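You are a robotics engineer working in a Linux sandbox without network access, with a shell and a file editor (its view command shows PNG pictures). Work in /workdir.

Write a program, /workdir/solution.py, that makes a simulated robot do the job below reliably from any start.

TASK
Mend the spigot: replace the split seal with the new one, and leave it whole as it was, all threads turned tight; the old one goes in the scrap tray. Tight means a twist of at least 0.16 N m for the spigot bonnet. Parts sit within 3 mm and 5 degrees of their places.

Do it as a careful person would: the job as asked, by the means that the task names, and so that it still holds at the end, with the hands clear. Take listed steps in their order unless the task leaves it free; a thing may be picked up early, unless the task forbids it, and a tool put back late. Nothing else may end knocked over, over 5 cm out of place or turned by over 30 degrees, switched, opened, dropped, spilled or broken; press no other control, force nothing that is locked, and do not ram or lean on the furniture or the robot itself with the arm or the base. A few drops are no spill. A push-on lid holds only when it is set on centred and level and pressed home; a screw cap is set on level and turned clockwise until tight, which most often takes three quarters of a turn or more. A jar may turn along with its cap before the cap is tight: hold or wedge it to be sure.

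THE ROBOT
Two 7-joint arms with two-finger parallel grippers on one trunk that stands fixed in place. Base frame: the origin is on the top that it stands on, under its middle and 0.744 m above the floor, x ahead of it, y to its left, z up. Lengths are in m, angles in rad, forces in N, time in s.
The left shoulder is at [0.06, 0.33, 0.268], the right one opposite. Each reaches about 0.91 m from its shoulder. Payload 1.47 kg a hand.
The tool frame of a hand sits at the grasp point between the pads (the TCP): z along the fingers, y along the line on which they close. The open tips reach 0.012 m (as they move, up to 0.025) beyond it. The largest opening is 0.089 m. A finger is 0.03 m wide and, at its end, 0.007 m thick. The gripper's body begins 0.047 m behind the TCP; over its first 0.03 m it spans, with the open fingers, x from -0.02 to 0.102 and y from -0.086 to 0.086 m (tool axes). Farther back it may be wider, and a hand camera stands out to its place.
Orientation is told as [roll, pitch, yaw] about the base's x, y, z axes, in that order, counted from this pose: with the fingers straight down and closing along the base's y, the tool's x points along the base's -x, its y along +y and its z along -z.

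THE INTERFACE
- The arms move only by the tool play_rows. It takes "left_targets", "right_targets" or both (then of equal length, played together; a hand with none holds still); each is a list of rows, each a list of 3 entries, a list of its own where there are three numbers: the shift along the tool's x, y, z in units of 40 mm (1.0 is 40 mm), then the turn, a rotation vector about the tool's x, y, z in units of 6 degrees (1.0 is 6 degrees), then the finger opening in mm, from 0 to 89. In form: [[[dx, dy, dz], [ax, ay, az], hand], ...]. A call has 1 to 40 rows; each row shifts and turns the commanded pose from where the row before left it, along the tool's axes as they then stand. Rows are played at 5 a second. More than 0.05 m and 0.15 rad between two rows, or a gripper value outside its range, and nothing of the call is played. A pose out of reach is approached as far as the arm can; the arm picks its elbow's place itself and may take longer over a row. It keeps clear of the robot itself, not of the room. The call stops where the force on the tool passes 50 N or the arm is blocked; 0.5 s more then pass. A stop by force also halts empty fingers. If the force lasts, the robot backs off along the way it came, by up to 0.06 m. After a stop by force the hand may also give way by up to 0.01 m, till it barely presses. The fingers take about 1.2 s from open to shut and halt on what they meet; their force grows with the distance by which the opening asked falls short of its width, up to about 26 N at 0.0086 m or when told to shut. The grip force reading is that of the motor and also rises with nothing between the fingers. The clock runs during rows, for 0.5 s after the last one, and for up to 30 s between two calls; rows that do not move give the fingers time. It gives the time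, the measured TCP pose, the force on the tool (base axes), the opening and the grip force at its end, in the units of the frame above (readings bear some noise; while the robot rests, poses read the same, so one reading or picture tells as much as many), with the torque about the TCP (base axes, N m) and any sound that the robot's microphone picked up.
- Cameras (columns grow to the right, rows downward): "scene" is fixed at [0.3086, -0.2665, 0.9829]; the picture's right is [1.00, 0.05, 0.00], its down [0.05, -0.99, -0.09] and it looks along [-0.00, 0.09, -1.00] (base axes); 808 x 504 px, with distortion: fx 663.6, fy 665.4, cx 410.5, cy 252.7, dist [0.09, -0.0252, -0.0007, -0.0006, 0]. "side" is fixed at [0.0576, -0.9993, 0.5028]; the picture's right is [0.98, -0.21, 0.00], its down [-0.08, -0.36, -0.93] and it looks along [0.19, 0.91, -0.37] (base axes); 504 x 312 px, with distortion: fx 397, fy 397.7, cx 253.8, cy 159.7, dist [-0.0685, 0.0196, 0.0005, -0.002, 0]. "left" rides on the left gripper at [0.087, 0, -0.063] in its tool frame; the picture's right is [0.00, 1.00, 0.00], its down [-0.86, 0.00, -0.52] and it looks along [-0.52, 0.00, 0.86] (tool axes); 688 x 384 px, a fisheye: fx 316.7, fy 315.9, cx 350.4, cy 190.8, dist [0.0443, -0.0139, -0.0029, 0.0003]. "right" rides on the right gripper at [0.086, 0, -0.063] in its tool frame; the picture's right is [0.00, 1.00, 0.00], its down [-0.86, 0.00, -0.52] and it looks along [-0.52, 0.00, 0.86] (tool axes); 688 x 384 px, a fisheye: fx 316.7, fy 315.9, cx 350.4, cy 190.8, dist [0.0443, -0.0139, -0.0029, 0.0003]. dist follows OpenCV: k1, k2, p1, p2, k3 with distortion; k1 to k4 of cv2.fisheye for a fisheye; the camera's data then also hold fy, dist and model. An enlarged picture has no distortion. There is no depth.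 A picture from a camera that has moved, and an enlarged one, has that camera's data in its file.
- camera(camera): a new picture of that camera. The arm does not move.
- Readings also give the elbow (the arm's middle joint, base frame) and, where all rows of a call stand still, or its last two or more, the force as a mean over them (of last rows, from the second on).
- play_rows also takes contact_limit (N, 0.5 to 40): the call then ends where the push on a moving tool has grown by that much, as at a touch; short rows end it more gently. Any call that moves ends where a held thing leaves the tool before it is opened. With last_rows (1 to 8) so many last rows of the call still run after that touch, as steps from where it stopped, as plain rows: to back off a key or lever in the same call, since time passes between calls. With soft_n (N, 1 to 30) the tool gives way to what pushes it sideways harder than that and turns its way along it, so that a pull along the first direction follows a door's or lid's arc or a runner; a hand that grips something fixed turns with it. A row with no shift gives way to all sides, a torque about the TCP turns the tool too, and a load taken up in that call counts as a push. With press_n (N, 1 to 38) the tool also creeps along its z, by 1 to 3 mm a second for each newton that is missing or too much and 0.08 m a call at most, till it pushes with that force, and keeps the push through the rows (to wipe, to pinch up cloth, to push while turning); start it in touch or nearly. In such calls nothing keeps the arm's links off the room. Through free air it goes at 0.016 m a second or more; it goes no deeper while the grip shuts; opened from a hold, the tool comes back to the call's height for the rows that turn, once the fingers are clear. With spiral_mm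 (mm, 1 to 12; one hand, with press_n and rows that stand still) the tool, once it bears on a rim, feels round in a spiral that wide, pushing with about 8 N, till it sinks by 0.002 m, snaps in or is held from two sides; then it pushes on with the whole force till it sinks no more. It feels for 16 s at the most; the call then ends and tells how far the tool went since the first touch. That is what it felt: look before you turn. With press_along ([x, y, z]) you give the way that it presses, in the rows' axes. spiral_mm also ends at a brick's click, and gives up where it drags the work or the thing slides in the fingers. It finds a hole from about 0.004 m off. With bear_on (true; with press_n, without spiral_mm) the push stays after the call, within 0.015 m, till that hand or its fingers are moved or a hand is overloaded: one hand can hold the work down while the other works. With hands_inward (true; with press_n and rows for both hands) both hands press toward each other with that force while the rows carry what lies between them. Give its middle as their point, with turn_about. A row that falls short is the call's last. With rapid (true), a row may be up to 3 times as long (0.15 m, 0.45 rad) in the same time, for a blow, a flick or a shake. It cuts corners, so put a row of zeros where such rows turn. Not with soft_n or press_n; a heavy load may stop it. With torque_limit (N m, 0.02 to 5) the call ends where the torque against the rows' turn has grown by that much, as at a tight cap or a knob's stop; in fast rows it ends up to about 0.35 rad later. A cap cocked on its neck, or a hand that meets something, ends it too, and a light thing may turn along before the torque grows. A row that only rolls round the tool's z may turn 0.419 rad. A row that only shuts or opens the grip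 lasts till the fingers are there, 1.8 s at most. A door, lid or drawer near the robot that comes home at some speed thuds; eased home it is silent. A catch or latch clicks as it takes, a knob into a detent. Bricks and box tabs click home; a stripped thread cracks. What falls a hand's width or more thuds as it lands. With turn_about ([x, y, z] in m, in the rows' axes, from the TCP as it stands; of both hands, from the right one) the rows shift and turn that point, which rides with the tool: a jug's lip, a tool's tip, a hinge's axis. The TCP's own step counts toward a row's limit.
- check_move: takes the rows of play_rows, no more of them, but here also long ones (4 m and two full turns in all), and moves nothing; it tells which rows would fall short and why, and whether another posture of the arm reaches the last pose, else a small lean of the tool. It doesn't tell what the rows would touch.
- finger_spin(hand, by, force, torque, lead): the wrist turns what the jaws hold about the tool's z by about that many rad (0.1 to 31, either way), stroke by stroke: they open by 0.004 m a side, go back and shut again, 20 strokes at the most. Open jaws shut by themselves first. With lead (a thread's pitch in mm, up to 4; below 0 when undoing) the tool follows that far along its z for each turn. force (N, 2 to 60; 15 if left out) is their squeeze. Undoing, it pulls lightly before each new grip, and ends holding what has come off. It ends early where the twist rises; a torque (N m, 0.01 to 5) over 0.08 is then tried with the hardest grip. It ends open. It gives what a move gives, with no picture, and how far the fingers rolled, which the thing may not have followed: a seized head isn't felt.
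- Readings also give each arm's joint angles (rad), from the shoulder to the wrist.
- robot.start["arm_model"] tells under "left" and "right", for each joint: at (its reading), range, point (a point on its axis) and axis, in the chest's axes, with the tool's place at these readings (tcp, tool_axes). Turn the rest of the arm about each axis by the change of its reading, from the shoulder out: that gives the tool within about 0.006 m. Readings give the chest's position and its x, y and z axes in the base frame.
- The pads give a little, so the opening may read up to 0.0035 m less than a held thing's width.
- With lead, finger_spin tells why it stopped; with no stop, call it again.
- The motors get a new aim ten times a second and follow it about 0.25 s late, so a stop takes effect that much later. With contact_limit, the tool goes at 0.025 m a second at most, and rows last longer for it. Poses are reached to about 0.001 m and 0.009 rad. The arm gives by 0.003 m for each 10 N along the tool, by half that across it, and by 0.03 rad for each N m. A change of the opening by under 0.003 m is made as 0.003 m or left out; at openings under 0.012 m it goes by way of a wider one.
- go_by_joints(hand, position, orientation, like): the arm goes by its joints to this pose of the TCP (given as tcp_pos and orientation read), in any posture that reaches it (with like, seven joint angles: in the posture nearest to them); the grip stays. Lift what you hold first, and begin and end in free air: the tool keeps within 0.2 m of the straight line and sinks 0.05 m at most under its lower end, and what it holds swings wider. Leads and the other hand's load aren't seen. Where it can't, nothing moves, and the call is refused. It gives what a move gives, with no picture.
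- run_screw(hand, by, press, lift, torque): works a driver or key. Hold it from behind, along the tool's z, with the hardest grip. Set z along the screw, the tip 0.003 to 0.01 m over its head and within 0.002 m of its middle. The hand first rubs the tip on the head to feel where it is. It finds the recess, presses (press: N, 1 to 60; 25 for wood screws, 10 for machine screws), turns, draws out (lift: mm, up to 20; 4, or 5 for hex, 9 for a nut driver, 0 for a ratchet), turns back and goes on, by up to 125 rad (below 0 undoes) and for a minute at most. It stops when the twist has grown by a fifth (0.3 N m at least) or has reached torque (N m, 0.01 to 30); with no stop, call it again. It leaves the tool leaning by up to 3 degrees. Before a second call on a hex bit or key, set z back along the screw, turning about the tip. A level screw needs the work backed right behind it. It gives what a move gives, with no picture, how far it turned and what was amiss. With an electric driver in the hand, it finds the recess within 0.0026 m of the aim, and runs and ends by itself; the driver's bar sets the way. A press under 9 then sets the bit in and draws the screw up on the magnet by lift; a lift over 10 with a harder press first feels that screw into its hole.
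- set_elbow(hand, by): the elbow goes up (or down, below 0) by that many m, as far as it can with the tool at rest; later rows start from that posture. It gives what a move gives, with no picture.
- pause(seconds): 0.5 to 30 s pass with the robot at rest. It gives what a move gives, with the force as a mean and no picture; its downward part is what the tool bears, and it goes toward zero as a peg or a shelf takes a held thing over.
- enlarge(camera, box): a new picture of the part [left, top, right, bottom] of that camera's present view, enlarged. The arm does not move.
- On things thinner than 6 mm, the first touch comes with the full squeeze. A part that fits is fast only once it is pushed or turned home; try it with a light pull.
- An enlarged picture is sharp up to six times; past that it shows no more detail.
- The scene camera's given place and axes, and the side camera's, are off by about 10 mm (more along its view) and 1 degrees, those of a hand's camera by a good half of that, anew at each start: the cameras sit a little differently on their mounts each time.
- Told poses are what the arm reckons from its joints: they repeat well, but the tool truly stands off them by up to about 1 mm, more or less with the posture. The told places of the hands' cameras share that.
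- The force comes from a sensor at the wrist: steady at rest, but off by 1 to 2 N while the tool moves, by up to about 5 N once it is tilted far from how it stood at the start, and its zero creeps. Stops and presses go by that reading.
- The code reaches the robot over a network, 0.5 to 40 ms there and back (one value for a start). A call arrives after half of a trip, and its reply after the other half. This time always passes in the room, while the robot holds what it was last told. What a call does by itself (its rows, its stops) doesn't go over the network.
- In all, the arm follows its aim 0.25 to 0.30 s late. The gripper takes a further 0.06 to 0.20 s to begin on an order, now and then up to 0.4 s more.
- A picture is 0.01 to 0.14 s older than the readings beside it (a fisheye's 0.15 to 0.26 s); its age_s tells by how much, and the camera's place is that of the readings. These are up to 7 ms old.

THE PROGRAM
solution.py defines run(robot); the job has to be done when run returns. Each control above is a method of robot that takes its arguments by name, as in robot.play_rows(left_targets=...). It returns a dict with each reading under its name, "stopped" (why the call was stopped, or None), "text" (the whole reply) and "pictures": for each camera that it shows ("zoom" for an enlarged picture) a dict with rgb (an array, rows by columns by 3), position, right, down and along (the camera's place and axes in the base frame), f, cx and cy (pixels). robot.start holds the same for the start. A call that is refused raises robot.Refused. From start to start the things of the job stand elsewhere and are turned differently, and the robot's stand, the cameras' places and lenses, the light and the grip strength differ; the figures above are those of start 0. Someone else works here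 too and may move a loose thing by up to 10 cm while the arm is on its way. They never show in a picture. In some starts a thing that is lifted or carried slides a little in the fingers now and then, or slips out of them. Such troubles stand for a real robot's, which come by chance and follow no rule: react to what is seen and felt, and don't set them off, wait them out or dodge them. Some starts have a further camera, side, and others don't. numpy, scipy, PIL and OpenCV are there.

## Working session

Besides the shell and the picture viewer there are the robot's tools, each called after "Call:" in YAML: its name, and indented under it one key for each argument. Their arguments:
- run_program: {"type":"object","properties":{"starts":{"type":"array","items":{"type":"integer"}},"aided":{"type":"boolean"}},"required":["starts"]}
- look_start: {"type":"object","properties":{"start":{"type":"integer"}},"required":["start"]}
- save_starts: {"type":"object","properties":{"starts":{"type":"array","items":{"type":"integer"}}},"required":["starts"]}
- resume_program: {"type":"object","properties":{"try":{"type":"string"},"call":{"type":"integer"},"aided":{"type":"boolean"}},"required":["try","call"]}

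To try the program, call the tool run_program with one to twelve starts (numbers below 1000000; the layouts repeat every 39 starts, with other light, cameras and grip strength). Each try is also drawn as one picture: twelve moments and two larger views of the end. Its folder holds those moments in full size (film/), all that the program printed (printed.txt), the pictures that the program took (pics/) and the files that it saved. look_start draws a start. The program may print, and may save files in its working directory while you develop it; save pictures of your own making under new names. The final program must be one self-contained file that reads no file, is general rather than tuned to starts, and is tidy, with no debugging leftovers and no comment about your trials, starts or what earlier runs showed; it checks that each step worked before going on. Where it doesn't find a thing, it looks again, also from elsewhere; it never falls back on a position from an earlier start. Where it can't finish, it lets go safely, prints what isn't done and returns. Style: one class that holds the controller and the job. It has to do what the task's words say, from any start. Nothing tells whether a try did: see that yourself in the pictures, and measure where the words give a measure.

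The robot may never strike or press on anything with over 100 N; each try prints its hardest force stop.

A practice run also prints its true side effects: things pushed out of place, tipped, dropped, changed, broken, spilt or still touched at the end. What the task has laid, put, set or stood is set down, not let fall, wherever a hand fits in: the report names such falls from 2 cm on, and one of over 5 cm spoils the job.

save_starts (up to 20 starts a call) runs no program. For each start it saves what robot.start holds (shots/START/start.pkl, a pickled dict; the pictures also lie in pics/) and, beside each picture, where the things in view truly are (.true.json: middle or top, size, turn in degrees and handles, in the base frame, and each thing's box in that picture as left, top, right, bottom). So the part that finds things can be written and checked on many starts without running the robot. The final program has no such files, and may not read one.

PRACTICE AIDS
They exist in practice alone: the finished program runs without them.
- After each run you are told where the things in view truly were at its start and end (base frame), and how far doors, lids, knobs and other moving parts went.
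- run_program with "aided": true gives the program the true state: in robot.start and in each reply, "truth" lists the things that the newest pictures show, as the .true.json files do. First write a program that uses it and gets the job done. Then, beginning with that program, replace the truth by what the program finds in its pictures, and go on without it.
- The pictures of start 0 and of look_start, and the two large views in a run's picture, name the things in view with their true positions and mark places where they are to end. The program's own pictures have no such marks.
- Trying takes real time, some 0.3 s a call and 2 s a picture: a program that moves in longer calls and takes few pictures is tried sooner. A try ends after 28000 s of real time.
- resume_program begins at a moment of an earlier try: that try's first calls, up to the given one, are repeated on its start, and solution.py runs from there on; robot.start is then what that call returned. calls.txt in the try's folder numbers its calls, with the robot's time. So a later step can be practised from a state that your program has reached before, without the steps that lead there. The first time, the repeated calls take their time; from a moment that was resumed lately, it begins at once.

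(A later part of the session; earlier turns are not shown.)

```bash
cd /workdir; cut -c1-250 runs/016_start22/log.txt
```

```text
survey
choose_arm
   #1 t=5.3 n=0 {'like': [1.6, -0.2, -3.0, 1.3, 0, 1.64, 0]} xy=[142.7 843.3] h=389.8 sw=0.00 ln=0.00 F=[0.2, -0.4, 0.1] Tz=0.0 gap=88.9 gf=0.3 
   -> True
   #2 t=7.1 n=3  xy=[ 384.3 -462.5] h=324.4 sw=-2.76 ln=0.00 F=[-0.1, -0.2, 0.0] Tz=0.0 gap=56.2 gf=0.0 
   #4 t=11.3 n=18  xy=[ 260.4 -172.2] h=289.4 sw=-2.10 ln=0.00 F=[0.1, 0.0, -0.1] Tz=0.0 gap=56.2 gf=0.0 
      fit [ 1.1 -0.1  0.8] 0.59
   #9 t=13.8 n=5  xy=[ 261.5 -169.1] h=189.7 sw=-2.10 ln=0.00 F=[0.2, 0.1, 0.0] Tz=0.0 gap=56.2 gf=0.0 
   #13 t=20.1 n=28  xy=[ 261.5 -168.2] h=189.5 sw=1.05 ln=0.00 F=[0.0, 0.2, 0.1] Tz=0.0 gap=56.2 gf=0.0 
   #17 t=23.7 n=14  xy=[ 261.7 -168.3] h=189.6 sw=-0.35 ln=0.01 F=[0.1, 0.0, 0.0] Tz=0.01 gap=56.2 gf=0.0 
      fit [-0.6  1.3  0.  11.   6.5 -2.1 -2.2 -2.5 -6.2 70.7  0.5] 0.78
   spigot [ 259.4 -170.2   -6.2]  mount [-9.2 -0.1 -5.3] right False
locate new seal
   #21 t=25.7 n=5  xy=[ 205.1 -103.4] h=199.5 sw=-0.35 ln=0.00 F=[0.2, 0.0, -0.1] Tz=0.01 gap=56.2 gf=0.1 
   #22 sight new seal r=0.3 [np.float64(0.73), np.float64(0.39), np.float64(0.3), np.float64(0.28), np.float64(0.28), np.float64(0.27), np.float64(0.25), np.float64(0.21)] [202.3 -98.1  -6.2] tilt 0  0.3s
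choose_arm
   -> False
take_off_bonnet
unscrew
   #24 t=28.3 n=7  xy=[ 259.8 -170.9] h=173.8 sw=-0.54 ln=0.00 F=[-0.1, 0.3, 0.1] Tz=0.01 gap=56.2 gf=0.1 
   #25 t=32.2 n=17 {'contact_limit': 6} xy=[ 259.6 -170.7] h=100.2 sw=-0.54 ln=0.00 F=[0.2, 0.1, 0.1] Tz=0.01 gap=56.2 gf=0.2 
swivel_range
   -> [np.float64(-2.3443186164898298), np.float64(2.305681383510171)]
   #28 t=34.5 n=8  xy=[ 259.8 -170.6] h=100.4 sw=-2.34 ln=0.00 F=[-0.1, 0.0, 0.0] Tz=0.01 gap=56.2 gf=0.1 
   #29 t=36.2 n=3  xy=[ 259.8 -170.7] h=100.3 sw=-2.34 ln=0.00 F=[0.0, -0.1, 0.2] Tz=0.01 gap=39.4 gf=26.6 
   #30 t=40.0 n=16  xy=[ 259.8 -171. ] h=101.5 sw=2.31 ln=0.00 F=[0.3, -0.1, 0.5] Tz=0.04 gap=39.4 gf=27.1 
   #31 t=41.4 n=11 {'contact_limit': 7} xy=[ 259.8 -171. ] h=101.5 sw=2.31 ln=0.00 F=[0.3, 0.3, -0.3] Tz=0.0 gap=39.4 gf=26.9 stopped in row 5 (right hand): the force on the tool changed by as much as was asked; the commanded pose now lies on the row
   #32 t=43.2 n=3  xy=[ 259.8 -171. ] h=101.5 sw=2.31 ln=0.00 F=[0.1, 0.1, 0.0] Tz=0.0 gap=54.2 gf=0.1 
   #33 t=44.4 n=3  xy=[ 259.5 -169.9] h=101.6 sw=2.31 ln=0.00 F=[0.0, 0.0, -0.1] Tz=0.0 gap=54.2 gf=0.0 
   #34 t=48.2 n=16  xy=[ 259.2 -169.8] h=101.4 sw=-2.34 ln=0.00 F=[-0.2, 0.2, 0.1] Tz=0.01 gap=54.2 gf=0.0 
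   #35 t=49.9 n=3  xy=[ 259.9 -169.9] h=101.6 sw=-2.34 ln=0.01 F=[2.5, -0.4, 0.3] Tz=-0.01 gap=39.8 gf=27.3 
   #36 t=53.7 n=16  xy=[ 260.3 -171.2] h=102.5 sw=2.32 ln=0.01 F=[3.1, -7.4, 1.8] Tz=-0.02 gap=39.8 gf=28.1 
   #37 t=55.0 n=11 {'contact_limit': 7} xy=[ 260.3 -171.2] h=102.5 sw=2.32 ln=0.01 F=[1.6, -3.6, 0.4] Tz=0.05 gap=39.8 gf=27.9 stopped in row 4 (right hand): the force on the tool changed by as much as was asked; the commanded pose now lies on the ro
   #38 t=57.0 n=3  xy=[ 260.3 -171.2] h=102.5 sw=2.33 ln=0.01 F=[0.0, 0.3, 0.2] Tz=0.01 gap=56.2 gf=0.0 
   #39 t=58.2 n=3  xy=[ 258.1 -168.6] h=102.6 sw=2.31 ln=0.00 F=[0.1, -0.2, 0.1] Tz=0.01 gap=56.2 gf=0.1 
   #40 t=62.0 n=16  xy=[ 258.1 -168.2] h=102.7 sw=-2.36 ln=0.01 F=[-0.1, -0.2, 0.0] Tz=0.01 gap=56.2 gf=0.1 
   #41 t=63.8 n=3  xy=[ 260.1 -168.6] h=103.0 sw=-2.36 ln=0.00 F=[3.7, 0.0, 0.1] Tz=0.05 gap=40.2 gf=27.7 
   #42 t=67.5 n=16  xy=[ 261.7 -171.4] h=104.2 sw=2.30 ln=0.01 F=[12.4, -11.6, -1.1] Tz=0.0 gap=40.2 gf=27.5 
   #43 t=69.0 n=11 {'contact_limit': 7} xy=[ 261.7 -171.4] h=104.2 sw=2.31 ln=0.01 F=[0.4, -0.4, 0.3] Tz=0.04 gap=40.2 gf=28.3 stopped in row 5 (right hand): the force on the tool changed by as much as was asked; the commanded pose now lies on the ro
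   #44 t=70.5 n=3  xy=[ 261.7 -171.4] h=104.2 sw=2.31 ln=0.01 F=[0.0, 0.2, 0.1] Tz=0.0 gap=56.2 gf=0.0 
   #45 t=71.7 n=3  xy=[ 259.1 -170.1] h=104.1 sw=2.31 ln=0.00 F=[0.0, 0.1, -0.1] Tz=0.01 gap=56.2 gf=0.1 
   #46 t=75.5 n=16  xy=[ 259.6 -169.9] h=104.3 sw=-2.35 ln=0.00 F=[0.1, 0.0, 0.0] Tz=0.0 gap=56.2 gf=0.1 
   #47 t=77.2 n=3  xy=[ 260.  -169.9] h=104.5 sw=-2.35 ln=0.00 F=[3.0, 0.1, 0.4] Tz=0.02 gap=40.2 gf=26.9 
   #48 t=81.0 n=16  xy=[ 260.4 -171.2] h=105.6 sw=2.31 ln=0.01 F=[4.2, -3.7, 0.2] Tz=-0.03 gap=40.2 gf=27.3 
   #49 t=82.3 n=11 {'contact_limit': 7} xy=[ 260.3 -171.1] h=105.6 sw=2.31 ln=0.01 F=[1.9, -4.7, 1.3] Tz=-0.02 gap=40.2 gf=27.4 stopped in row 4 (right hand): the force on the tool changed by as much as was asked; the commanded pose now lies on the r
   #50 t=84.3 n=3  xy=[ 260.3 -171.2] h=105.5 sw=2.32 ln=0.01 F=[-0.2, 0.1, 0.3] Tz=0.0 gap=56.2 gf=0.0 
   #51 t=85.5 n=3  xy=[ 258.6 -169.5] h=105.5 sw=2.30 ln=0.01 F=[-0.2, -0.1, 0.3] Tz=0.01 gap=56.2 gf=0.0 
   #52 t=89.2 n=16  xy=[ 258.2 -169. ] h=105.2 sw=-2.36 ln=0.00 F=[0.0, 0.0, 0.2] Tz=0.01 gap=56.2 gf=0.1 
   #53 t=91.0 n=3  xy=[ 259.9 -169.2] h=105.7 sw=-2.36 ln=0.00 F=[3.6, -2.1, 0.1] Tz=0.03 gap=40.2 gf=27.1 
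   #54 t=94.8 n=16  xy=[ 260.7 -170.8] h=106.8 sw=2.31 ln=0.01 F=[10.4, -8.6, -1.6] Tz=0.01 gap=40.2 gf=27.1 
   #55 t=97.5 n=11 {'contact_limit': 7} xy=[ 258.6 -169. ] h=114.7 sw=2.29 ln=0.00 F=[-0.2, -0.1, -0.2] Tz=0.01 gap=40.2 gf=27.1 
   #57 t=99.3 n=6  xy=[ 258.7 -169.1] h=175.4 sw=2.29 ln=0.00 F=[-0.1, 0.3, -0.3] Tz=0.0 gap=40.2 gf=26.7 
   #58 hold bonnet was [ 1.8  0.  28.3]  now [ 1.6 -0.2 26.2] tilt -0.9 0.8321678321678322 
put_on_table
   #60 t=101.5 n=7  xy=[321.8 -36.1] h=118.6 sw=2.35 ln=0.02 F=[-0.1, 0.3, -0.2] Tz=0.01 gap=40.2 gf=27.8 
set_down
   #62 t=105.8 n=18 {'contact_limit': 6} xy=[321.  -37.1] h=39.7 sw=2.35 ln=0.02 F=[-0.2, 0.2, -0.1] Tz=0.02 gap=40.2 gf=27.5 
   #63 t=109.4 n=23 {'contact_limit': 3} xy=[321. -37.] h=27.0 sw=2.35 ln=0.02 F=[-0.4, 0.0, 0.5] Tz=0.01 gap=40.2 gf=26.8 stopped in row 16 (right hand): the force on the tool changed by as much as was asked; the commanded pose now lies on the row's
   #64 t=111.0 n=3  xy=[321. -37.] h=27.0 sw=2.35 ln=0.02 F=[-0.1, 0.2, 0.2] Tz=0.0 gap=56.2 gf=0.0 
   #66 t=114.0 n=12  xy=[321.  -37.1] h=175.2 sw=2.35 ln=0.01 F=[0.1, -0.2, 0.2] Tz=0.0 gap=56.2 gf=0.1 
scrap_split_seal
   #67 t=115.8 n=3  xy=[321.  -37.1] h=175.1 sw=2.35 ln=0.01 F=[-0.2, 0.1, 0.2] Tz=0.01 gap=28.1 gf=0.1 
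   #69 t=117.8 n=7  xy=[ 259.3 -170. ] h=140.7 sw=2.47 ln=0.00 F=[-0.1, 0.0, 0.2] Tz=0.01 gap=28.1 gf=0.0 
   #70 t=119.9 n=8 {'contact_limit': 6} xy=[ 259.3 -169.9] h=111.2 sw=2.47 ln=0.00 F=[-0.1, 0.1, 0.1] Tz=0.01 gap=28.1 gf=0.2 
   #71 t=121.7 n=3  xy=[ 259.2 -170.3] h=111.0 sw=2.47 ln=0.00 F=[0.3, -1.6, 0.2] Tz=0.0 gap=11.7 gf=27.7 
   #72 t=126.3 n=20  xy=[ 259.7 -169.8] h=145.3 sw=2.47 ln=0.00 F=[-0.1, 0.2, -0.1] Tz=0.0 gap=11.7 gf=27.8 
   #74 t=127.7 n=4  xy=[ 259.4 -170.2] h=175.2 sw=2.47 ln=0.00 F=[-0.2, 0.0, 0.1] Tz=0.0 gap=11.7 gf=27.8 
   #75 hold split seal was [-0.5  0.  53. ]  now [-1.7 -0.1 53.8] tilt 1.5 0.527027027027027 
locate tray
   #77 t=129.8 n=7  xy=[177.7 -18.8] h=200.9 sw=2.09 ln=0.00 F=[-0.1, 0.4, -0.1] Tz=0.0 gap=11.7 gf=27.8 
   #78 sight tray r=0.3 [np.float64(0.42), np.float64(0.42), np.float64(0.39), np.float64(0.37)] [176.5 -10.7  -6.2] tilt 0  0.1s
   #80 t=136.1 n=28  xy=[178.1 -19.7] h=299.8 sw=-1.05 ln=0.00 F=[0.0, 0.1, 0.2] Tz=0.0 gap=11.7 gf=28.1 
   #81 sight tray r=0.3 [np.float64(0.63), np.float64(0.56), np.float64(0.44), np.float64(0.44)] [175.  -10.7  -6.2] tilt 0  0.1s
   #83 t=138.5 n=8  xy=[175.4 -10.1] h=97.0 sw=-1.03 ln=0.01 F=[-0.1, -0.1, 0.2] Tz=0.01 gap=11.7 gf=28.2 
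set_down
   #84 t=140.7 n=8 {'contact_limit': 6} xy=[175.3 -10.1] h=68.5 sw=-1.03 ln=0.01 F=[0.1, 0.1, 0.1] Tz=0.0 gap=11.7 gf=27.9 
   #85 t=144.0 n=22 {'contact_limit': 3} xy=[175.4  -9.5] h=57.2 sw=-1.03 ln=0.01 F=[-0.4, 0.0, 0.8] Tz=0.0 gap=11.7 gf=28.1 stopped in row 14 (right hand): the force on the tool changed by as much as was asked; the commanded pose now lies on the row
   #86 t=145.6 n=3  xy=[175.4  -9.5] h=57.1 sw=-1.03 ln=0.01 F=[0.0, -0.1, 0.2] Tz=0.01 gap=28.1 gf=0.0 
   #88 t=148.2 n=10  xy=[175.8 -10. ] h=174.5 sw=-1.03 ln=0.01 F=[0.0, 0.1, 0.2] Tz=-0.01 gap=28.1 gf=0.0 
locate split seal
   #90 t=149.4 n=3  xy=[176.2  -9.2] h=199.7 sw=-1.05 ln=0.01 F=[-0.1, 0.1, 0.4] Tz=0.0 gap=28.1 gf=0.2 
   #91 sight split seal r=0.3 [np.float64(0.9), np.float64(0.55), np.float64(0.16), np.float64(0.01)] [174.1  -8.9  -2.2] tilt 0  0.1s
seat_new_seal
locate new seal
   #93 t=151.2 n=5  xy=[202.7 -98.3] h=199.9 sw=-1.05 ln=0.01 F=[0.1, 0.0, 0.2] Tz=0.0 gap=28.1 gf=0.1 
   #94 sight new seal r=0.3 [np.float64(0.78), np.float64(0.4), np.float64(0.29), np.float64(0.1)] [202.7 -98.4  -6.2] tilt 0  0.1s
pick_up new seal
   #95 t=152.5 n=3  xy=[202.7 -98.2] h=199.9 sw=-1.05 ln=0.01 F=[0.1, 0.1, 0.3] Tz=0.0 gap=32.0 gf=0.0 
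   #97 t=156.1 n=15  xy=[201.8 -98.6] h=87.9 sw=0.55 ln=0.01 F=[0.1, -0.2, 0.0] Tz=0.0 gap=32.0 gf=0.1 
   #98 sight new seal r=0.03 [np.float64(0.91), np.float64(0.15)] [202.7 -99.1  -6.2] tilt 0  0.0s
   #99 t=158.6 n=9 {'contact_limit': 6} xy=[201.8 -98.9] h=53.4 sw=0.55 ln=0.01 F=[-0.5, 0.2, 0.0] Tz=0.01 gap=32.0 gf=0.1 
   #100 sight new seal r=0.03 [np.float64(0.88), np.float64(0.87)] [203.  -99.2  -6.2] tilt 0  0.0s
   #101 t=160.7 n=3  xy=[201.8 -98.9] h=53.4 sw=0.55 ln=0.01 F=[-0.3, -0.1, 0.3] Tz=0.0 gap=11.7 gf=27.4 
   #103 t=163.4 n=11  xy=[202.7 -99.1] h=175.1 sw=0.55 ln=0.01 F=[-0.2, -0.1, 0.2] Tz=0.0 gap=11.7 gf=27.8 
   #105 t=165.1 n=5  xy=[ 259.2 -170.3] h=171.4 sw=0.76 ln=0.01 F=[-0.2, 0.2, 0.0] Tz=0.01 gap=11.7 gf=27.9 
   #106 hold new seal was [ 0.   0.  53.4]  now [-0.1 -0.  52.3] tilt 0.6 0.527027027027027 
   #107 t=167.3 n=8 {'contact_limit': 6} xy=[ 259.4 -170.4] h=142.6 sw=0.76 ln=0.01 F=[0.0, 0.1, 0.1] Tz=0.01 gap=11.7 gf=28.4 
   #108 t=168.7 n=4  xy=[ 259.5 -170.2] h=139.3 sw=0.76 ln=0.01 F=[-0.1, -0.1, 0.2] Tz=0.0 gap=11.7 gf=27.7 
   #109 t=169.8 n=3  xy=[ 259.6 -170.6] h=137.6 sw=0.76 ln=0.01 F=[-0.1, 0.0, 0.1] Tz=0.0 gap=11.7 gf=27.9 
   #110 t=171.0 n=3  xy=[ 258.9 -170.6] h=135.3 sw=0.76 ln=0.01 F=[0.1, 0.1, 0.0] Tz=0.0 gap=11.7 gf=28.0 
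   #111 t=172.2 n=3  xy=[ 258.8 -170.7] h=134.2 sw=0.76 ln=0.01 F=[-0.6, -0.5, 0.8] Tz=0.01 gap=11.7 gf=28.1 
   #112 t=173.3 n=3  xy=[ 259.5 -170.1] h=133.8 sw=0.76 ln=0.01 F=[-1.3, -1.3, 4.3] Tz=0.01 gap=11.7 gf=27.8 
   #113 t=174.5 n=3  xy=[ 259.8 -169.9] h=132.5 sw=0.76 ln=0.01 F=[-0.8, -2.2, 6.6] Tz=0.01 gap=11.7 gf=27.6 
   #114 t=175.7 n=3  xy=[ 260.1 -169.5] h=131.1 sw=0.76 ln=0.01 F=[-1.4, -2.8, 8.7] Tz=0.0 gap=11.7 gf=28.1 
   #115 t=176.9 n=3  xy=[ 260.4 -169.7] h=130.3 sw=0.76 ln=0.01 F=[-1.7, -3.4, 9.8] Tz=0.01 gap=11.7 gf=27.6 
   #116 t=178.0 n=3  xy=[ 260.4 -169.5] h=128.5 sw=0.76 ln=0.01 F=[-1.0, -3.5, 11.6] Tz=0.0 gap=11.7 gf=28.0 
   #117 t=179.2 n=3  xy=[ 260.5 -169.6] h=126.4 sw=0.76 ln=0.01 F=[-2.3, -3.7, 11.6] Tz=0.01 gap=11.7 gf=28.1 
   #118 t=180.4 n=3  xy=[ 260.2 -169.8] h=124.6 sw=0.76 ln=0.01 F=[-1.0, -3.7, 11.8] Tz=0.01 gap=11.7 gf=28.1 
   #119 t=181.5 n=3  xy=[ 260.3 -169.7] h=122.2 sw=0.76 ln=0.01 F=[-1.8, -3.7, 11.7] Tz=0.01 gap=11.7 gf=27.9 
   #120 t=182.7 n=3  xy=[ 260.  -169.8] h=121.2 sw=0.76 ln=0.01 F=[-0.6, -3.6, 11.6] Tz=0.01 gap=11.7 gf=28.3 
   #121 t=183.9 n=3  xy=[ 260.1 -169.8] h=118.6 sw=0.76 ln=0.01 F=[-0.7, -3.6, 11.2] Tz=-0.01 gap=11.7 gf=27.9 
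   #122 t=185.1 n=3  xy=[ 260.1 -169.9] h=116.6 sw=0.76 ln=0.01 F=[-1.0, -3.9, 11.6] Tz=-0.01 gap=11.7 gf=28.5 
   #123 t=186.2 n=3  xy=[ 260.3 -169.7] h=115.0 sw=0.76 ln=0.01 F=[-0.9, -4.2, 12.1] Tz=-0.01 gap=11.7 gf=28.4 
   #124 t=187.4 n=3  xy=[ 260.2 -169.9] h=113.3 sw=0.76 ln=0.01 F=[-0.8, -3.7, 11.7] Tz=0.0 gap=11.7 gf=27.6 
   #125 t=189.4 n=3  xy=[ 260.2 -169.9] h=113.3 sw=0.76 ln=0.01 F=[-0.1, 0.1, 0.1] Tz=0.01 gap=28.5 gf=0.1 
   #126 t=190.8 n=4  xy=[ 259.  -170.2] h=132.6 sw=0.76 ln=0.01 F=[0.0, 0.2, 0.2] Tz=0.0 gap=28.5 gf=0.1 
   #127 t=192.5 n=3  xy=[ 259.  -170.2] h=132.5 sw=0.76 ln=0.01 F=[-0.1, 0.2, 0.2] Tz=0.0 gap=0.0 gf=20.7 
   #128 t=193.7 n=3  xy=[ 258.3 -170.8] h=132.5 sw=0.76 ln=0.01 F=[0.0, 0.0, 0.1] Tz=0.0 gap=0.0 gf=20.6 
   #129 t=195.6 n=23 {'contact_limit': 4} xy=[ 258.3 -170.9] h=127.8 sw=0.76 ln=0.01 F=[0.1, -0.1, 0.9] Tz=0.01 gap=0.0 gf=20.9 stopped in row 7 (right hand): the force on the tool changed by as much as was asked; the commanded pose now lies on the r
   #130 t=196.8 n=3  xy=[ 258.4 -170.9] h=127.8 sw=0.76 ln=0.01 F=[-2.1, -1.5, 5.5] Tz=0.0 gap=0.0 gf=20.5 
   #131 t=197.9 n=3  xy=[ 258.7 -170.9] h=127.6 sw=0.76 ln=0.01 F=[-3.2, -3.7, 10.3] Tz=0.0 gap=0.0 gf=21.8 
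   #132 t=199.1 n=3  xy=[ 259.  -170.7] h=127.3 sw=0.76 ln=0.01 F=[-4.5, -4.9, 14.3] Tz=0.0 gap=0.0 gf=21.8 
   #133 t=200.3 n=3  xy=[ 259.6 -170.1] h=126.5 sw=0.76 ln=0.01 F=[-4.4, -4.8, 16.1] Tz=0.01 gap=0.0 gf=22.1 
   #134 t=201.4 n=3  xy=[ 259.7 -170.1] h=125.5 sw=0.76 ln=0.01 F=[-5.9, -5.9, 18.9] Tz=0.0 gap=0.0 gf=22.2 
   #136 t=203.2 n=6  xy=[ 258.8 -170.8] h=174.9 sw=0.76 ln=0.01 F=[-0.2, 0.2, 0.1] Tz=0.0 gap=0.0 gf=20.8 
   #137 t=205.4 n=3  xy=[ 258.8 -170.8] h=174.8 sw=0.76 ln=0.01 F=[-0.2, 0.0, 0.1] Tz=0.0 gap=56.2 gf=0.0 
screw_on_bonnet
locate bonnet
   #140 t=207.5 n=7  xy=[320.  -37.1] h=200.5 sw=0.70 ln=0.00 F=[0.0, 0.0, 0.3] Tz=0.0 gap=56.2 gf=0.0 
   #141 sight bonnet r=0.3 [np.float64(0.95), np.float64(0.94), np.float64(0.71), np.float64(0.63)] [319.  -36.2  -6.2] tilt 0  0.2s
pick_up bonnet
   #142 t=209.1 n=3  xy=[319.9 -37.3] h=200.4 sw=0.70 ln=0.01 F=[-0.1, 0.2, 0.3] Tz=0.0 gap=60.1 gf=0.1 
   #144 t=210.7 n=5  xy=[319.9 -36.4] h=106.2 sw=0.73 ln=0.00 F=[0.0, 0.3, 0.2] Tz=0.02 gap=60.1 gf=0.1 
   #145 sight bonnet r=0.03 [np.float64(0.87), np.float64(0.85), np.float64(0.82), np.float64(0.66)] [319.8 -36.8  -6.2] tilt 0  0.1s
   #146 t=215.0 n=18 {'contact_limit': 6} xy=[319.3 -35.9] h=27.2 sw=0.72 ln=0.00 F=[0.1, 0.0, 0.2] Tz=0.01 gap=60.1 gf=0.1 
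   #147 sight bonnet r=0.03 [np.float64(0.65), np.float64(0.64), np.float64(0.59), np.float64(0.29), np.float64(0.22), np.float64(0.18), np.float64(0.18), np.float64(0.14)] [319.7 -37.3  -6.2] tilt 0  0.4s
   #148 t=217.3 n=3  xy=[319.3 -35.9] h=27.4 sw=0.72 ln=0.00 F=[0.0, 0.0, 0.3] Tz=0.01 gap=40.2 gf=26.6 
   #150 t=220.3 n=12  xy=[319.2 -36. ] h=175.7 sw=0.72 ln=0.00 F=[-0.1, 0.3, -0.4] Tz=0.0 gap=40.2 gf=27.5 
   #152 t=224.3 n=17  xy=[ 257.5 -169.2] h=156.5 sw=2.61 ln=0.00 F=[0.0, 0.4, 0.0] Tz=0.01 gap=40.2 gf=27.2 
   #153 hold bonnet was [-1.4  0.  27.4]  now [-3.9 -0.2 30.4] tilt 0.8 0.5857142857142857 
   #154 t=226.3 n=7 {'contact_limit': 6} xy=[ 257.5 -170.4] h=132.7 sw=2.61 ln=0.00 F=[-0.1, 0.1, -0.2] Tz=0.02 gap=40.2 gf=26.8 
   #155 t=232.5 n=35 {'contact_limit': 6} xy=[ 258.  -171.2] h=106.0 sw=2.61 ln=0.00 F=[0.1, 0.3, 0.3] Tz=-0.01 gap=40.2 gf=26.8 stopped in row 28 (right hand): the force on the tool changed by as much as was asked; the commanded pose now lies on the
swivel_range
   -> [np.float64(-2.3390709789179303), np.float64(2.6109290210820673)]
   #158 t=233.7 n=3  xy=[ 258.  -171.1] h=106.0 sw=2.61 ln=0.00 F=[0.6, -4.1, 3.6] Tz=0.0 gap=40.2 gf=27.1 
   #159 t=237.6 n=17 {'torque_limit': 0.24} xy=[ 259.8 -172.3] h=104.6 sw=-2.32 ln=0.00 F=[-3.7, -4.8, 8.3] Tz=0.04 gap=40.2 gf=27.4 
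   #160 t=239.6 n=3  xy=[ 259.8 -172.3] h=104.6 sw=-2.32 ln=0.00 F=[-0.2, 0.4, 0.2] Tz=0.0 gap=56.2 gf=0.0 
   #161 t=240.8 n=3  xy=[ 259.5 -169.3] h=103.6 sw=-2.33 ln=0.00 F=[0.0, 0.1, 0.2] Tz=0.01 gap=56.2 gf=0.0 
   #162 t=244.8 n=17  xy=[ 258.9 -169.5] h=103.0 sw=2.61 ln=0.00 F=[0.0, 0.0, 0.1] Tz=0.01 gap=56.2 gf=0.1 
   #163 t=246.5 n=3  xy=[ 259.2 -171.2] h=103.1 sw=2.61 ln=0.00 F=[0.3, -7.5, 2.8] Tz=-0.02 gap=38.6 gf=27.9 
   #164 t=250.5 n=17 {'torque_limit': 0.24} xy=[ 259.6 -171.1] h=101.9 sw=-2.34 ln=0.00 F=[2.6, -5.3, 1.5] Tz=0.03 gap=38.6 gf=27.9 
   #165 t=252.5 n=3  xy=[ 259.6 -171.2] h=101.8 sw=-2.34 ln=0.00 F=[-0.1, 0.2, 0.1] Tz=0.01 gap=55.0 gf=0.1 
   #166 t=253.7 n=3  xy=[ 259.6 -171.2] h=101.8 sw=-2.34 ln=0.00 F=[-0.1, 0.2, 0.1] Tz=0.0 gap=55.0 gf=0.2 
   #167 t=257.6 n=17  xy=[ 259. -169.] h=101.2 sw=2.61 ln=0.00 F=[-0.2, 0.0, 0.4] Tz=0.0 gap=55.0 gf=0.0 
   #168 t=259.4 n=3  xy=[ 259.2 -170.9] h=101.6 sw=2.61 ln=0.01 F=[-0.2, -7.1, 3.2] Tz=-0.01 gap=40.2 gf=28.0 
   #169 t=263.4 n=17 {'torque_limit': 0.24} xy=[ 259.6 -171. ] h=100.4 sw=-2.34 ln=0.00 F=[3.4, -5.2, 2.1] Tz=-0.01 gap=40.2 gf=27.6 
   #170 t=265.6 n=3  xy=[ 259.6 -171.1] h=100.3 sw=-2.34 ln=0.00 F=[-0.1, 0.3, 0.3] Tz=0.0 gap=56.2 gf=0.0 
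   #171 t=266.7 n=3  xy=[ 259.6 -171.1] h=100.3 sw=-2.34 ln=0.00 F=[0.0, -0.1, 0.2] Tz=0.0 gap=56.2 gf=0.0 
   #172 t=270.7 n=17  xy=[ 259.1 -169.6] h=99.9 sw=2.61 ln=0.00 F=[-0.2, 0.3, 0.1] Tz=0.01 gap=56.2 gf=0.0 
   #173 t=272.5 n=3  xy=[ 259.1 -171. ] h=99.7 sw=2.61 ln=0.00 F=[1.8, -7.2, 2.3] Tz=0.01 gap=38.6 gf=28.0 
   #174 t=281.1 n=40 {'torque_limit': 0.24} xy=[ 260.2 -170.3] h=99.4 sw=0.35 ln=0.00 F=[3.6, -2.5, 0.2] Tz=0.04 gap=38.6 gf=27.7 
   #175 t=288.3 n=40 {'torque_limit': 0.24} xy=[ 260.3 -170.9] h=98.7 sw=-1.29 ln=0.00 F=[0.0, -0.1, 0.2] Tz=-0.23 gap=38.6 gf=28.1 stopped in row 28 (right hand): the torque grew by the amount asked; the commanded pose is now the measured one
   #176 t=289.5 n=3  xy=[ 260.3 -170.9] h=98.7 sw=-1.30 ln=0.00 F=[-0.3, -0.4, 0.2] Tz=0.3 gap=38.6 gf=28.2 
   #177 t=291.1 n=3  xy=[ 260.3 -170.9] h=98.7 sw=-1.31 ln=0.00 F=[-0.1, 0.3, 0.2] Tz=0.0 gap=55.0 gf=0.0 
   #179 t=293.4 n=9  xy=[ 260.9 -171.2] h=200.6 sw=-1.31 ln=0.00 F=[0.0, 0.2, -0.1] Tz=0.01 gap=55.0 gf=0.1 
```

```bash
cd /workdir && ls && ls dev runs | head -80 && cat dev/mk.sh && cat dev/p1.py
```

```text
dev
pics
runs
shots
solution.py
start0
tmp
dev:
G.json
X.pkl
base.py
dbg.py
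e1.py
fing.py
geom.py
layouts.py
mk.sh
p1.py
p2.py
vis.py

runs:
003_start0
004_start33
005_start33
006_start33
007_start33
008_start8
009_start8
010_start33
011_start33
012_start3
013_start11
013_start22
013_start32
014_start32
015_start32
016_start22
#!/bin/sh
cd /workdir; if [ "$1" = final ]; then cat dev/p1.py dev/p2.py > solution.py; else cat dev/p1.py dev/p2.py dev/dbg.py $1 > solution.py; fi; python -c "import ast;ast.parse(open('solution.py').read())" && python -m pyflakes solution.py 2>/dev/null; wc -l solution.py
"""Mends the spigot: bonnet off, split seal into the scrap tray, new seal in, bonnet back on tight.

Things are found by colour and outline, then measured by fitting solid models to the edges in the
hand camera's pictures. Poses are 4 x 4 matrices in the base frame; shapes are drawn up in mm.
"""
import re
from itertools import product
from types import SimpleNamespace

import cv2
import numpy as np
from numpy.linalg import inv, norm
from scipy.ndimage import distance_transform_edt, gaussian_filter, map_coordinates, maximum_filter
from scipy.spatial import ConvexHull
from scipy.spatial.transform import Rotation

UP = np.array([0.0, 0.0, 1.0])
TURN = 2 * np.pi
GREEN, PALE, DARK, RED, YELLOW, TAN = range(6)

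# Heights above the table (m): the spigot's rim, and the feet of the parts when they are home.
RIM, SEAL_HOME, BONNET_HOME = 0.084, 0.058, 0.073
THREAD_START = 0.079
TRAVEL = 0.175
PITCH = 0.002
TIGHT = 0.24  # N m, well over the 0.16 that the task asks for

# Height, radius, gripped width, and how far above the foot the finger tips stay (m).
SEAL = SimpleNamespace(height=0.043, radius=0.011, width=0.012, tips=0.0285)
PARTS = {"new seal": SEAL, "split seal": SEAL,
         "bonnet": SimpleNamespace(height=0.062, radius=0.020, width=0.040, tips=0.003)}


# ---------------------------------------------------------------- geometry

def frame(position=(0, 0, 0), turn=(0, 0, 0)):
    pose = np.eye(4)
    pose[:3, :3] = Rotation.from_rotvec(turn).as_matrix()
    pose[:3, 3] = position
    return pose


def carry(pose, points):
    return np.asarray(points) @ pose[:3, :3].T + pose[:3, 3]


def moved(pose, shift=(0, 0, 0), turn=(0, 0, 0)):
    """The pose shifted, and turned about its own origin, along the outer frame's axes."""
    return frame(pose[:3, 3] + shift, turn) @ frame(-pose[:3, 3]) @ pose


def unit(vectors):
    return vectors / np.maximum(norm(vectors, axis=-1, keepdims=True), 1e-12)


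def wrap(angle):
    return (angle + np.pi) % TURN - np.pi


def bearing(vector):
    return np.arctan2(vector[..., 1], vector[..., 0])


def circle(count):
    angles = np.arange(count) * TURN / count
    return np.c_[np.cos(angles), np.sin(angles), np.zeros(count)]


def grid(step, *spans):
    """Offsets in steps, out to the given span along each axis."""
    axes = [np.arange(-round(span / step), round(span / step) + 1) * step for span in spans]
    return np.stack(np.meshgrid(*axes, indexing="ij"), -1).reshape(-1, len(spans))


# ---------------------------------------------------------------- shapes

def block(xs, ys, zs):
    return np.array(list(product(xs, ys, zs)), float)


def turned(*profile):
    """Corners of a round solid about z, from its (radius, height) pairs."""
    return np.vstack([radius * circle(32) + height * UP for radius, height in profile])


def shape(*solids, mark=(0, 0, 0), mark_size=20, spacing=2.0):
    """Joins convex solids, each (colour, corners), into points along their edges.

    The mark is the middle of a patch of the first solid's colour, by which the thing is spotted.
    """
    rows, planes = [], []
    for index, (colour, corners) in enumerate(solids):
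        hull = ConvexHull(corners)
        normals = hull.equations[:, :3]
        planes.append(np.unique(hull.equations.round(5), axis=0) / [1, 1, 1, 1000])
        for face, k in product(range(len(normals)), range(3)):
            other = hull.neighbors[face, k]
            if other > face and normals[face] @ normals[other] < 0.9995:
                a, b = corners[hull.simplices[face, [k - 1, k - 2]]]
                count = max(1, round(norm(b - a) / spacing))
                rows += [[*(a + (b - a) * (i + 0.5) / count) / 1000, *unit(b - a),
                          *normals[face], *normals[other], index, colour] for i in range(count)]
    rows = np.array(rows)
    return SimpleNamespace(
        points=rows[:, :3], tangents=rows[:, 3:6], faces=rows[:, 6:12].reshape(-1, 2, 3),
        owners=rows[:, 12].astype(int), colours=rows[:, 13].astype(int), planes=planes,
        colour=solids[0][0], mark=np.array(mark) / 1000, mark_size=mark_size / 1000)


def seal_shape(colour):
    return shape((colour, turned((9.5, 0), (11, 22.5))),
                 (colour, turned((6, 22.5), (6, 42), (5, 43))), mark=(0, 0, 24), spacing=1.5)


def tip_reach(gap):
    """How far the finger tips stand beyond the TCP: they swing on 55 mm links."""
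    return np.sqrt(0.055 ** 2 - (gap / 2 - 0.009) ** 2) - 0.030


def finger_shape(gap):
    half, tip = 500 * gap, 1000 * tip_reach(gap)
    layers = [((-15, 14.5), (0.1, 2), -1.3), ((-15, 15.5), (2, 7), -0.8), ((-8, 8), (7, 14), -11.3)]
    return shape(*[(DARK, block(xs, side * (half + np.array(ys)), (tip - 60, tip + end)))
                   for side in (-1, 1) for xs, ys, end in layers], spacing=1.5)


SHAPES = {
    "spigot": shape(
        (DARK, turned((14.8, 44.7), (14.8, 84))),
        (DARK, turned((7.3, 22.4), (10, 46))),
        (DARK, turned((9.8, 0), (9.8, 50))[:, ::-1] + 56.3 * UP),
        (DARK, turned((15.6, 48), (15.6, 56.2))[:, ::-1] + 56.3 * UP),
        (PALE, block((-29.6, 84.6), (-44.4, 44.4), (3.5, 4.1))),
        (PALE, block((18.3, 41.6), (-66.4, 66.4), (2.5, 3))),
        (PALE, block((56.2, 59.6), (-27.6, 27.6), (4.1, 83.8))), spacing=3.0),
    "bonnet": shape(
        (RED, np.vstack([block((-5, 5), (-8, 8), [32.3]), block((-5.5, -0.3), (-11, 11), [61.7])])),
        (DARK, turned((20, 0), (20, 21.6))),
        (DARK, turned((10.9, 21.6), (10.9, 32.3))), mark=(-1.5, 0, 50), mark_size=16),
    "new seal": seal_shape(PALE),
    "split seal": seal_shape(TAN),
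    "tray": shape((YELLOW, np.vstack([9 * circle(16) + corner for corner in
                                      block((-36, 36), (-46, 46), (0, 21))])),
                  mark=(0, 0, 11), mark_size=90, spacing=4.0),
}


# ---------------------------------------------------------------- vision

def ramp(values, low, high):
    return np.clip((values - low) / (high - low), 0, 1)


def colour_classes(rgb):
    """How well each pixel fits each colour class, judged against the green of the table."""
    log = np.log(cv2.GaussianBlur(rgb.astype(np.float32), (0, 0), 0.8) + 6)
    patches = cv2.resize(log, None, fx=1 / 8, fy=1 / 8, interpolation=cv2.INTER_AREA).reshape(-1, 3)
    plain = patches[(np.ptp(patches, axis=1) < 0.35) & (patches[:, 1] > np.log(60))]
    plain = plain if len(plain) > 20 else patches
    greenness = plain @ [-0.5, 1, -0.5]
    table = np.median(plain[greenness >= np.percentile(greenness, 97) - 0.04], axis=0)
    r, g, b = (log - table).transpose(2, 0, 1)
    tint, warmth = g - (r + b) / 2, r - b
    red = ramp(r - g, 0.35, 0.6) * ramp(g - b, 0.4, 0.2)
    return np.stack([
        ramp(abs(tint), 0.07, 0.04) * ramp(abs(warmth), 0.25, 0.15) * ramp(g, -0.9, -0.6),
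        ramp(g - 4 * tint, -0.2, 0.8) * ramp(abs(warmth - 0.07), 0.35, 0.2),
        ramp(g, -0.25, -0.7) * ramp(warmth, 0.6, 0.35),
        red,
        ramp(g - b, 0.45, 0.7) * ramp(tint, 0.05, 0.15),
        ramp(warmth, 0.45, 0.7) * ramp(tint, -0.25, -0.15) * ramp(tint / np.maximum(warmth, 0.4), 0.17, 0.09),
    ], -1)


def project(view, local):
    """Pixels at which a view shows points given in its camera's frame."""
    x, y, z = np.moveaxis(local, -1, 0)
    radius = np.hypot(x, y) + 1e-12
    if view.model == "fisheye":
        angle = np.arctan2(radius, z)
        spread = angle * np.polyval([*view.dist[::-1], 1], np.minimum(angle, 1.5) ** 2)
    else:
        spread = radius / np.maximum(z, 1e-4)
        if view.model:
            spread = spread * np.polyval([*view.dist[1::-1], 1], np.minimum(spread, 1.0) ** 2)
    return np.stack([x, y], -1) * (spread / radius)[..., None] * view.focal + view.centre


def in_picture(view, pixels, border=0):
    return ((pixels >= border) & (pixels <= view.size - 1 - border)).all(-1)


def colour_at(view, pixels, colours):
    """Class values at these pixels; zero outside the picture."""
    column, row = np.moveaxis(np.clip(pixels.round(), 0, view.size - 1).astype(int), -1, 0)
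    return view.classes[row, column, colours] * in_picture(view, pixels)


def covered(points, eye, planes):
    """Which points the convex solid with these planes hides from the eye."""
    start = points @ planes[:, :3].T + planes[:, 3]
    rate = start - (planes[:, :3] @ eye + planes[:, 3]) + 1e-12
    enter = np.where(rate > 0, start / rate, 0).max(1, initial=0)
    leave = np.where(rate < 0, start / rate, 1).min(1, initial=1)
    return (leave - enter) * norm(points - eye, axis=1) > 0.0004


def visible_edges(model, pose, others=()):
    """Edge points that the camera sees of a model posed in its frame, and which are on an outline."""
    eye = inv(pose)[:3, 3]
    front = np.einsum("ni,nki->nk", eye - model.points, model.faces) > 0
    outline = front[:, 0] != front[:, 1]
    seen = np.flatnonzero(outline | front.all(1) & (model.faces.prod(1).sum(1) < 0.6))
    for index, planes in enumerate(model.planes):
        seen = seen[(model.owners[seen] == index) | ~covered(model.points[seen], eye, planes)]
    for other, its_pose in others:
        to_other = inv(its_pose)
        for planes in other.planes:
            seen = seen[~covered(carry(to_other @ pose, model.points[seen]), to_other[:3, 3], planes)]
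    return seen, outline[seen]


def edge_pixels(view, model, pose, seen):
    """Pixels of edge points, and the outward normals of the edges there."""
    points = model.points[seen]
    outward = np.cross(model.tangents[seen], unit(points - inv(pose)[:3, 3]))
    outward *= np.sign((outward * model.faces[seen].sum(1)).sum(1, keepdims=True))
    here, ahead, outside = (project(view, carry(pose, points + 1e-4 * step))
                            for step in (0, model.tangents[seen], outward))
    normals = unit(ahead - here)[:, ::-1] * [1, -1]
    return here, normals * np.where((normals * (outside - here)).sum(1, keepdims=True) < 0, -1, 1)


def outline_scores(view, model, pose, shifts, band, others=()):
    """For each shift of the pose, how well the model's colours end at its outline (up to 1)."""
    seen, outline = visible_edges(model, pose, others)
    seen = seen[outline]
    seen = seen[::1 + len(seen) // 150]
    if len(seen) < 8:
        return np.zeros(len(shifts))
    pixels, normals = edge_pixels(view, model, pose, seen)
    points, colours = carry(pose, model.points[seen]), model.colours[seen]
    slopes = (project(view, points + 1e-4 * np.eye(3)[:, None]) - pixels) / 1e-4
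    pixels = pixels + np.tensordot(shifts, slopes, 1)
    step = normals * max(1.5, band * view.focal[0] / norm(points.mean(0)))
    contrast = colour_at(view, pixels - step, colours) - colour_at(view, pixels + step, colours)
    contrast *= 0.6 * in_picture(view, pixels + step) + 0.4 * colour_at(view, pixels + 2 * step, GREEN)
    weights = np.bincount(colours)[colours] ** -0.8
    return contrast @ weights / weights.sum()


def nearest_edges(view, pixels, normals, reach):
    """Offset along each normal to the strongest edge within reach pixels, and its strength."""
    steps = np.arange(-round(2 * reach) - 2, round(2 * reach) + 3) / 2
    lines = (pixels[:, None] + steps[:, None] * normals[:, None]).astype(np.float32)
    profiles = cv2.remap(view.image, lines, None, cv2.INTER_LINEAR, borderMode=cv2.BORDER_REPLICATE)
    slopes = norm(profiles[:, 2:] - profiles[:, :-2], axis=2)
    before, middle, after, steps = slopes[:, :-2], slopes[:, 1:-1], slopes[:, 2:], steps[2:-2]
    peaks = middle * (middle >= before) * (middle >= after)
    offsets = steps + 0.25 * (before - after) / np.minimum(before - 2 * middle + after, -1e-6)
    best = np.arange(len(pixels)), (peaks * np.exp(-(steps / reach) ** 2)).argmax(1)
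    return offsets[best] * (peaks[best] > 0), peaks[best]


def fit_edges(views, arrange, spread, reaches=(0.003, 0.002, 0.001, 0.0006)):
    """Finds the numbers x, each about zero give or take its spread, that lay models on their edges.

    arrange(x, view) lists (model, pose in the camera's frame, weight); a model of weight zero only
    hides others. Returns x and the share of the outlines that then lies on edges.
    """
    spread = np.array(spread, float)
    x, share = np.zeros(len(spread)), 0.0
    for reach in reaches:
        slopes, misses, weights, outlines = [], [], [], []
        for view in views:
            placed = arrange(x, view)
            nudged = [arrange(x + step, view) for step in 1e-5 * np.eye(len(x))]
            for index, (model, pose, weight) in enumerate(placed):
                if not weight:
                    continue
                seen, outline = visible_edges(model, pose, [p[:2] for p in placed if p[0] is not model])
                pixels, normals = edge_pixels(view, model, pose, seen)
                keep = in_picture(view, pixels, 3)
                if not keep.any():
                    continue
                points, pixels, normals = model.points[seen[keep]], pixels[keep], normals[keep]
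                scale = max(2.0, reach * view.focal[0] / norm(carry(pose, points.mean(0))))
                offsets, strengths = nearest_edges(view, pixels, normals, scale)
                moves = [project(view, carry(other[index][1], points)) - pixels for other in nudged]
                slopes.append((np.array(moves) * normals).sum(2).T / 1e-5 / scale)
                misses.append(offsets / scale)
                weights.append(weight * ramp(strengths, 3, 20))
                outlines.append(np.where(strengths > 4, 1, -1) * outline[keep])
        if not slopes:
            return x, 0.0
        slopes, misses, weights, outlines = map(np.concatenate, (slopes, misses, weights, outlines))
        trust = weights
        for _ in range(8):
            step = np.linalg.solve(slopes.T * trust @ slopes + np.diag(spread ** -2),
                                   slopes.T * trust @ misses - x / spread ** 2)
            left = misses - slopes @ step
            trust = weights / (1 + (left / 0.4) ** 2) ** 2
        x = x + step
        share = np.sum((outlines > 0) & (abs(left) < 0.5)) / max(20, np.count_nonzero(outlines))
    return x, share


def spot(view, model, rests, centre, radius, count=5):
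    """Likely poses of a thing that rests, in one of the given ways, on the level through centre.

    Returns (score, pose) pairs, the best first.
    """
    to_camera, eye = inv(view.pose), view.pose[:3, 3]
    cell = max(0.003, model.mark_size / 12)
    points = centre + grid(cell, radius, radius, 0) + carry(rests[0], model.mark)[2] * UP
    side = round(len(points) ** 0.5)
    patch = colour_at(view, project(view, carry(to_camera, points)), model.colour).reshape(side, side)
    blur = 0.3 * model.mark_size / cell
    blobs = gaussian_filter(patch, blur) - gaussian_filter(patch, 2 * blur)
    blobs = (blobs * (blobs == maximum_filter(blobs, round(4 * blur)))).ravel()
    span = 0.005 + 0.2 * model.mark_size
    shifts = grid(span / 5, span, span, 0)
    found = []
    for index in [i for i in np.argsort(-blobs)[:count] if blobs[i] > 0.04]:
        ray = points[index] - eye
        for rest in rests:
            mark = carry(rest, model.mark)
            pose = moved(rest, eye + ray * (centre[2] + mark[2] - eye[2]) / ray[2] - mark)
            scores = outline_scores(view, model, to_camera @ pose, shifts @ view.pose[:3, :3], span / 5)
            found.append((scores.max(), moved(pose, shifts[scores.argmax()])))
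    return sorted(found, key=lambda pair: -pair[0])


def make_view(picture, mount):
    """A picture with its camera's data; mount is how the camera truly sits against its told pose."""
    told = frame(picture["position"])
    told[:3, :3] = Rotation.from_matrix(np.c_[picture["right"], picture["down"], picture["along"]]).as_matrix()
    return SimpleNamespace(
        image=cv2.GaussianBlur(picture["rgb"].astype(np.float32), (0, 0), 0.8),
        classes=colour_classes(picture["rgb"]), size=np.array(picture["rgb"].shape[1::-1]),
        focal=np.array([picture["f"], picture.get("fy", picture["f"])]),
        centre=np.array([picture["cx"], picture["cy"]]),
        model=picture.get("model"), dist=picture.get("dist"), told=told, pose=told @ mount)
```

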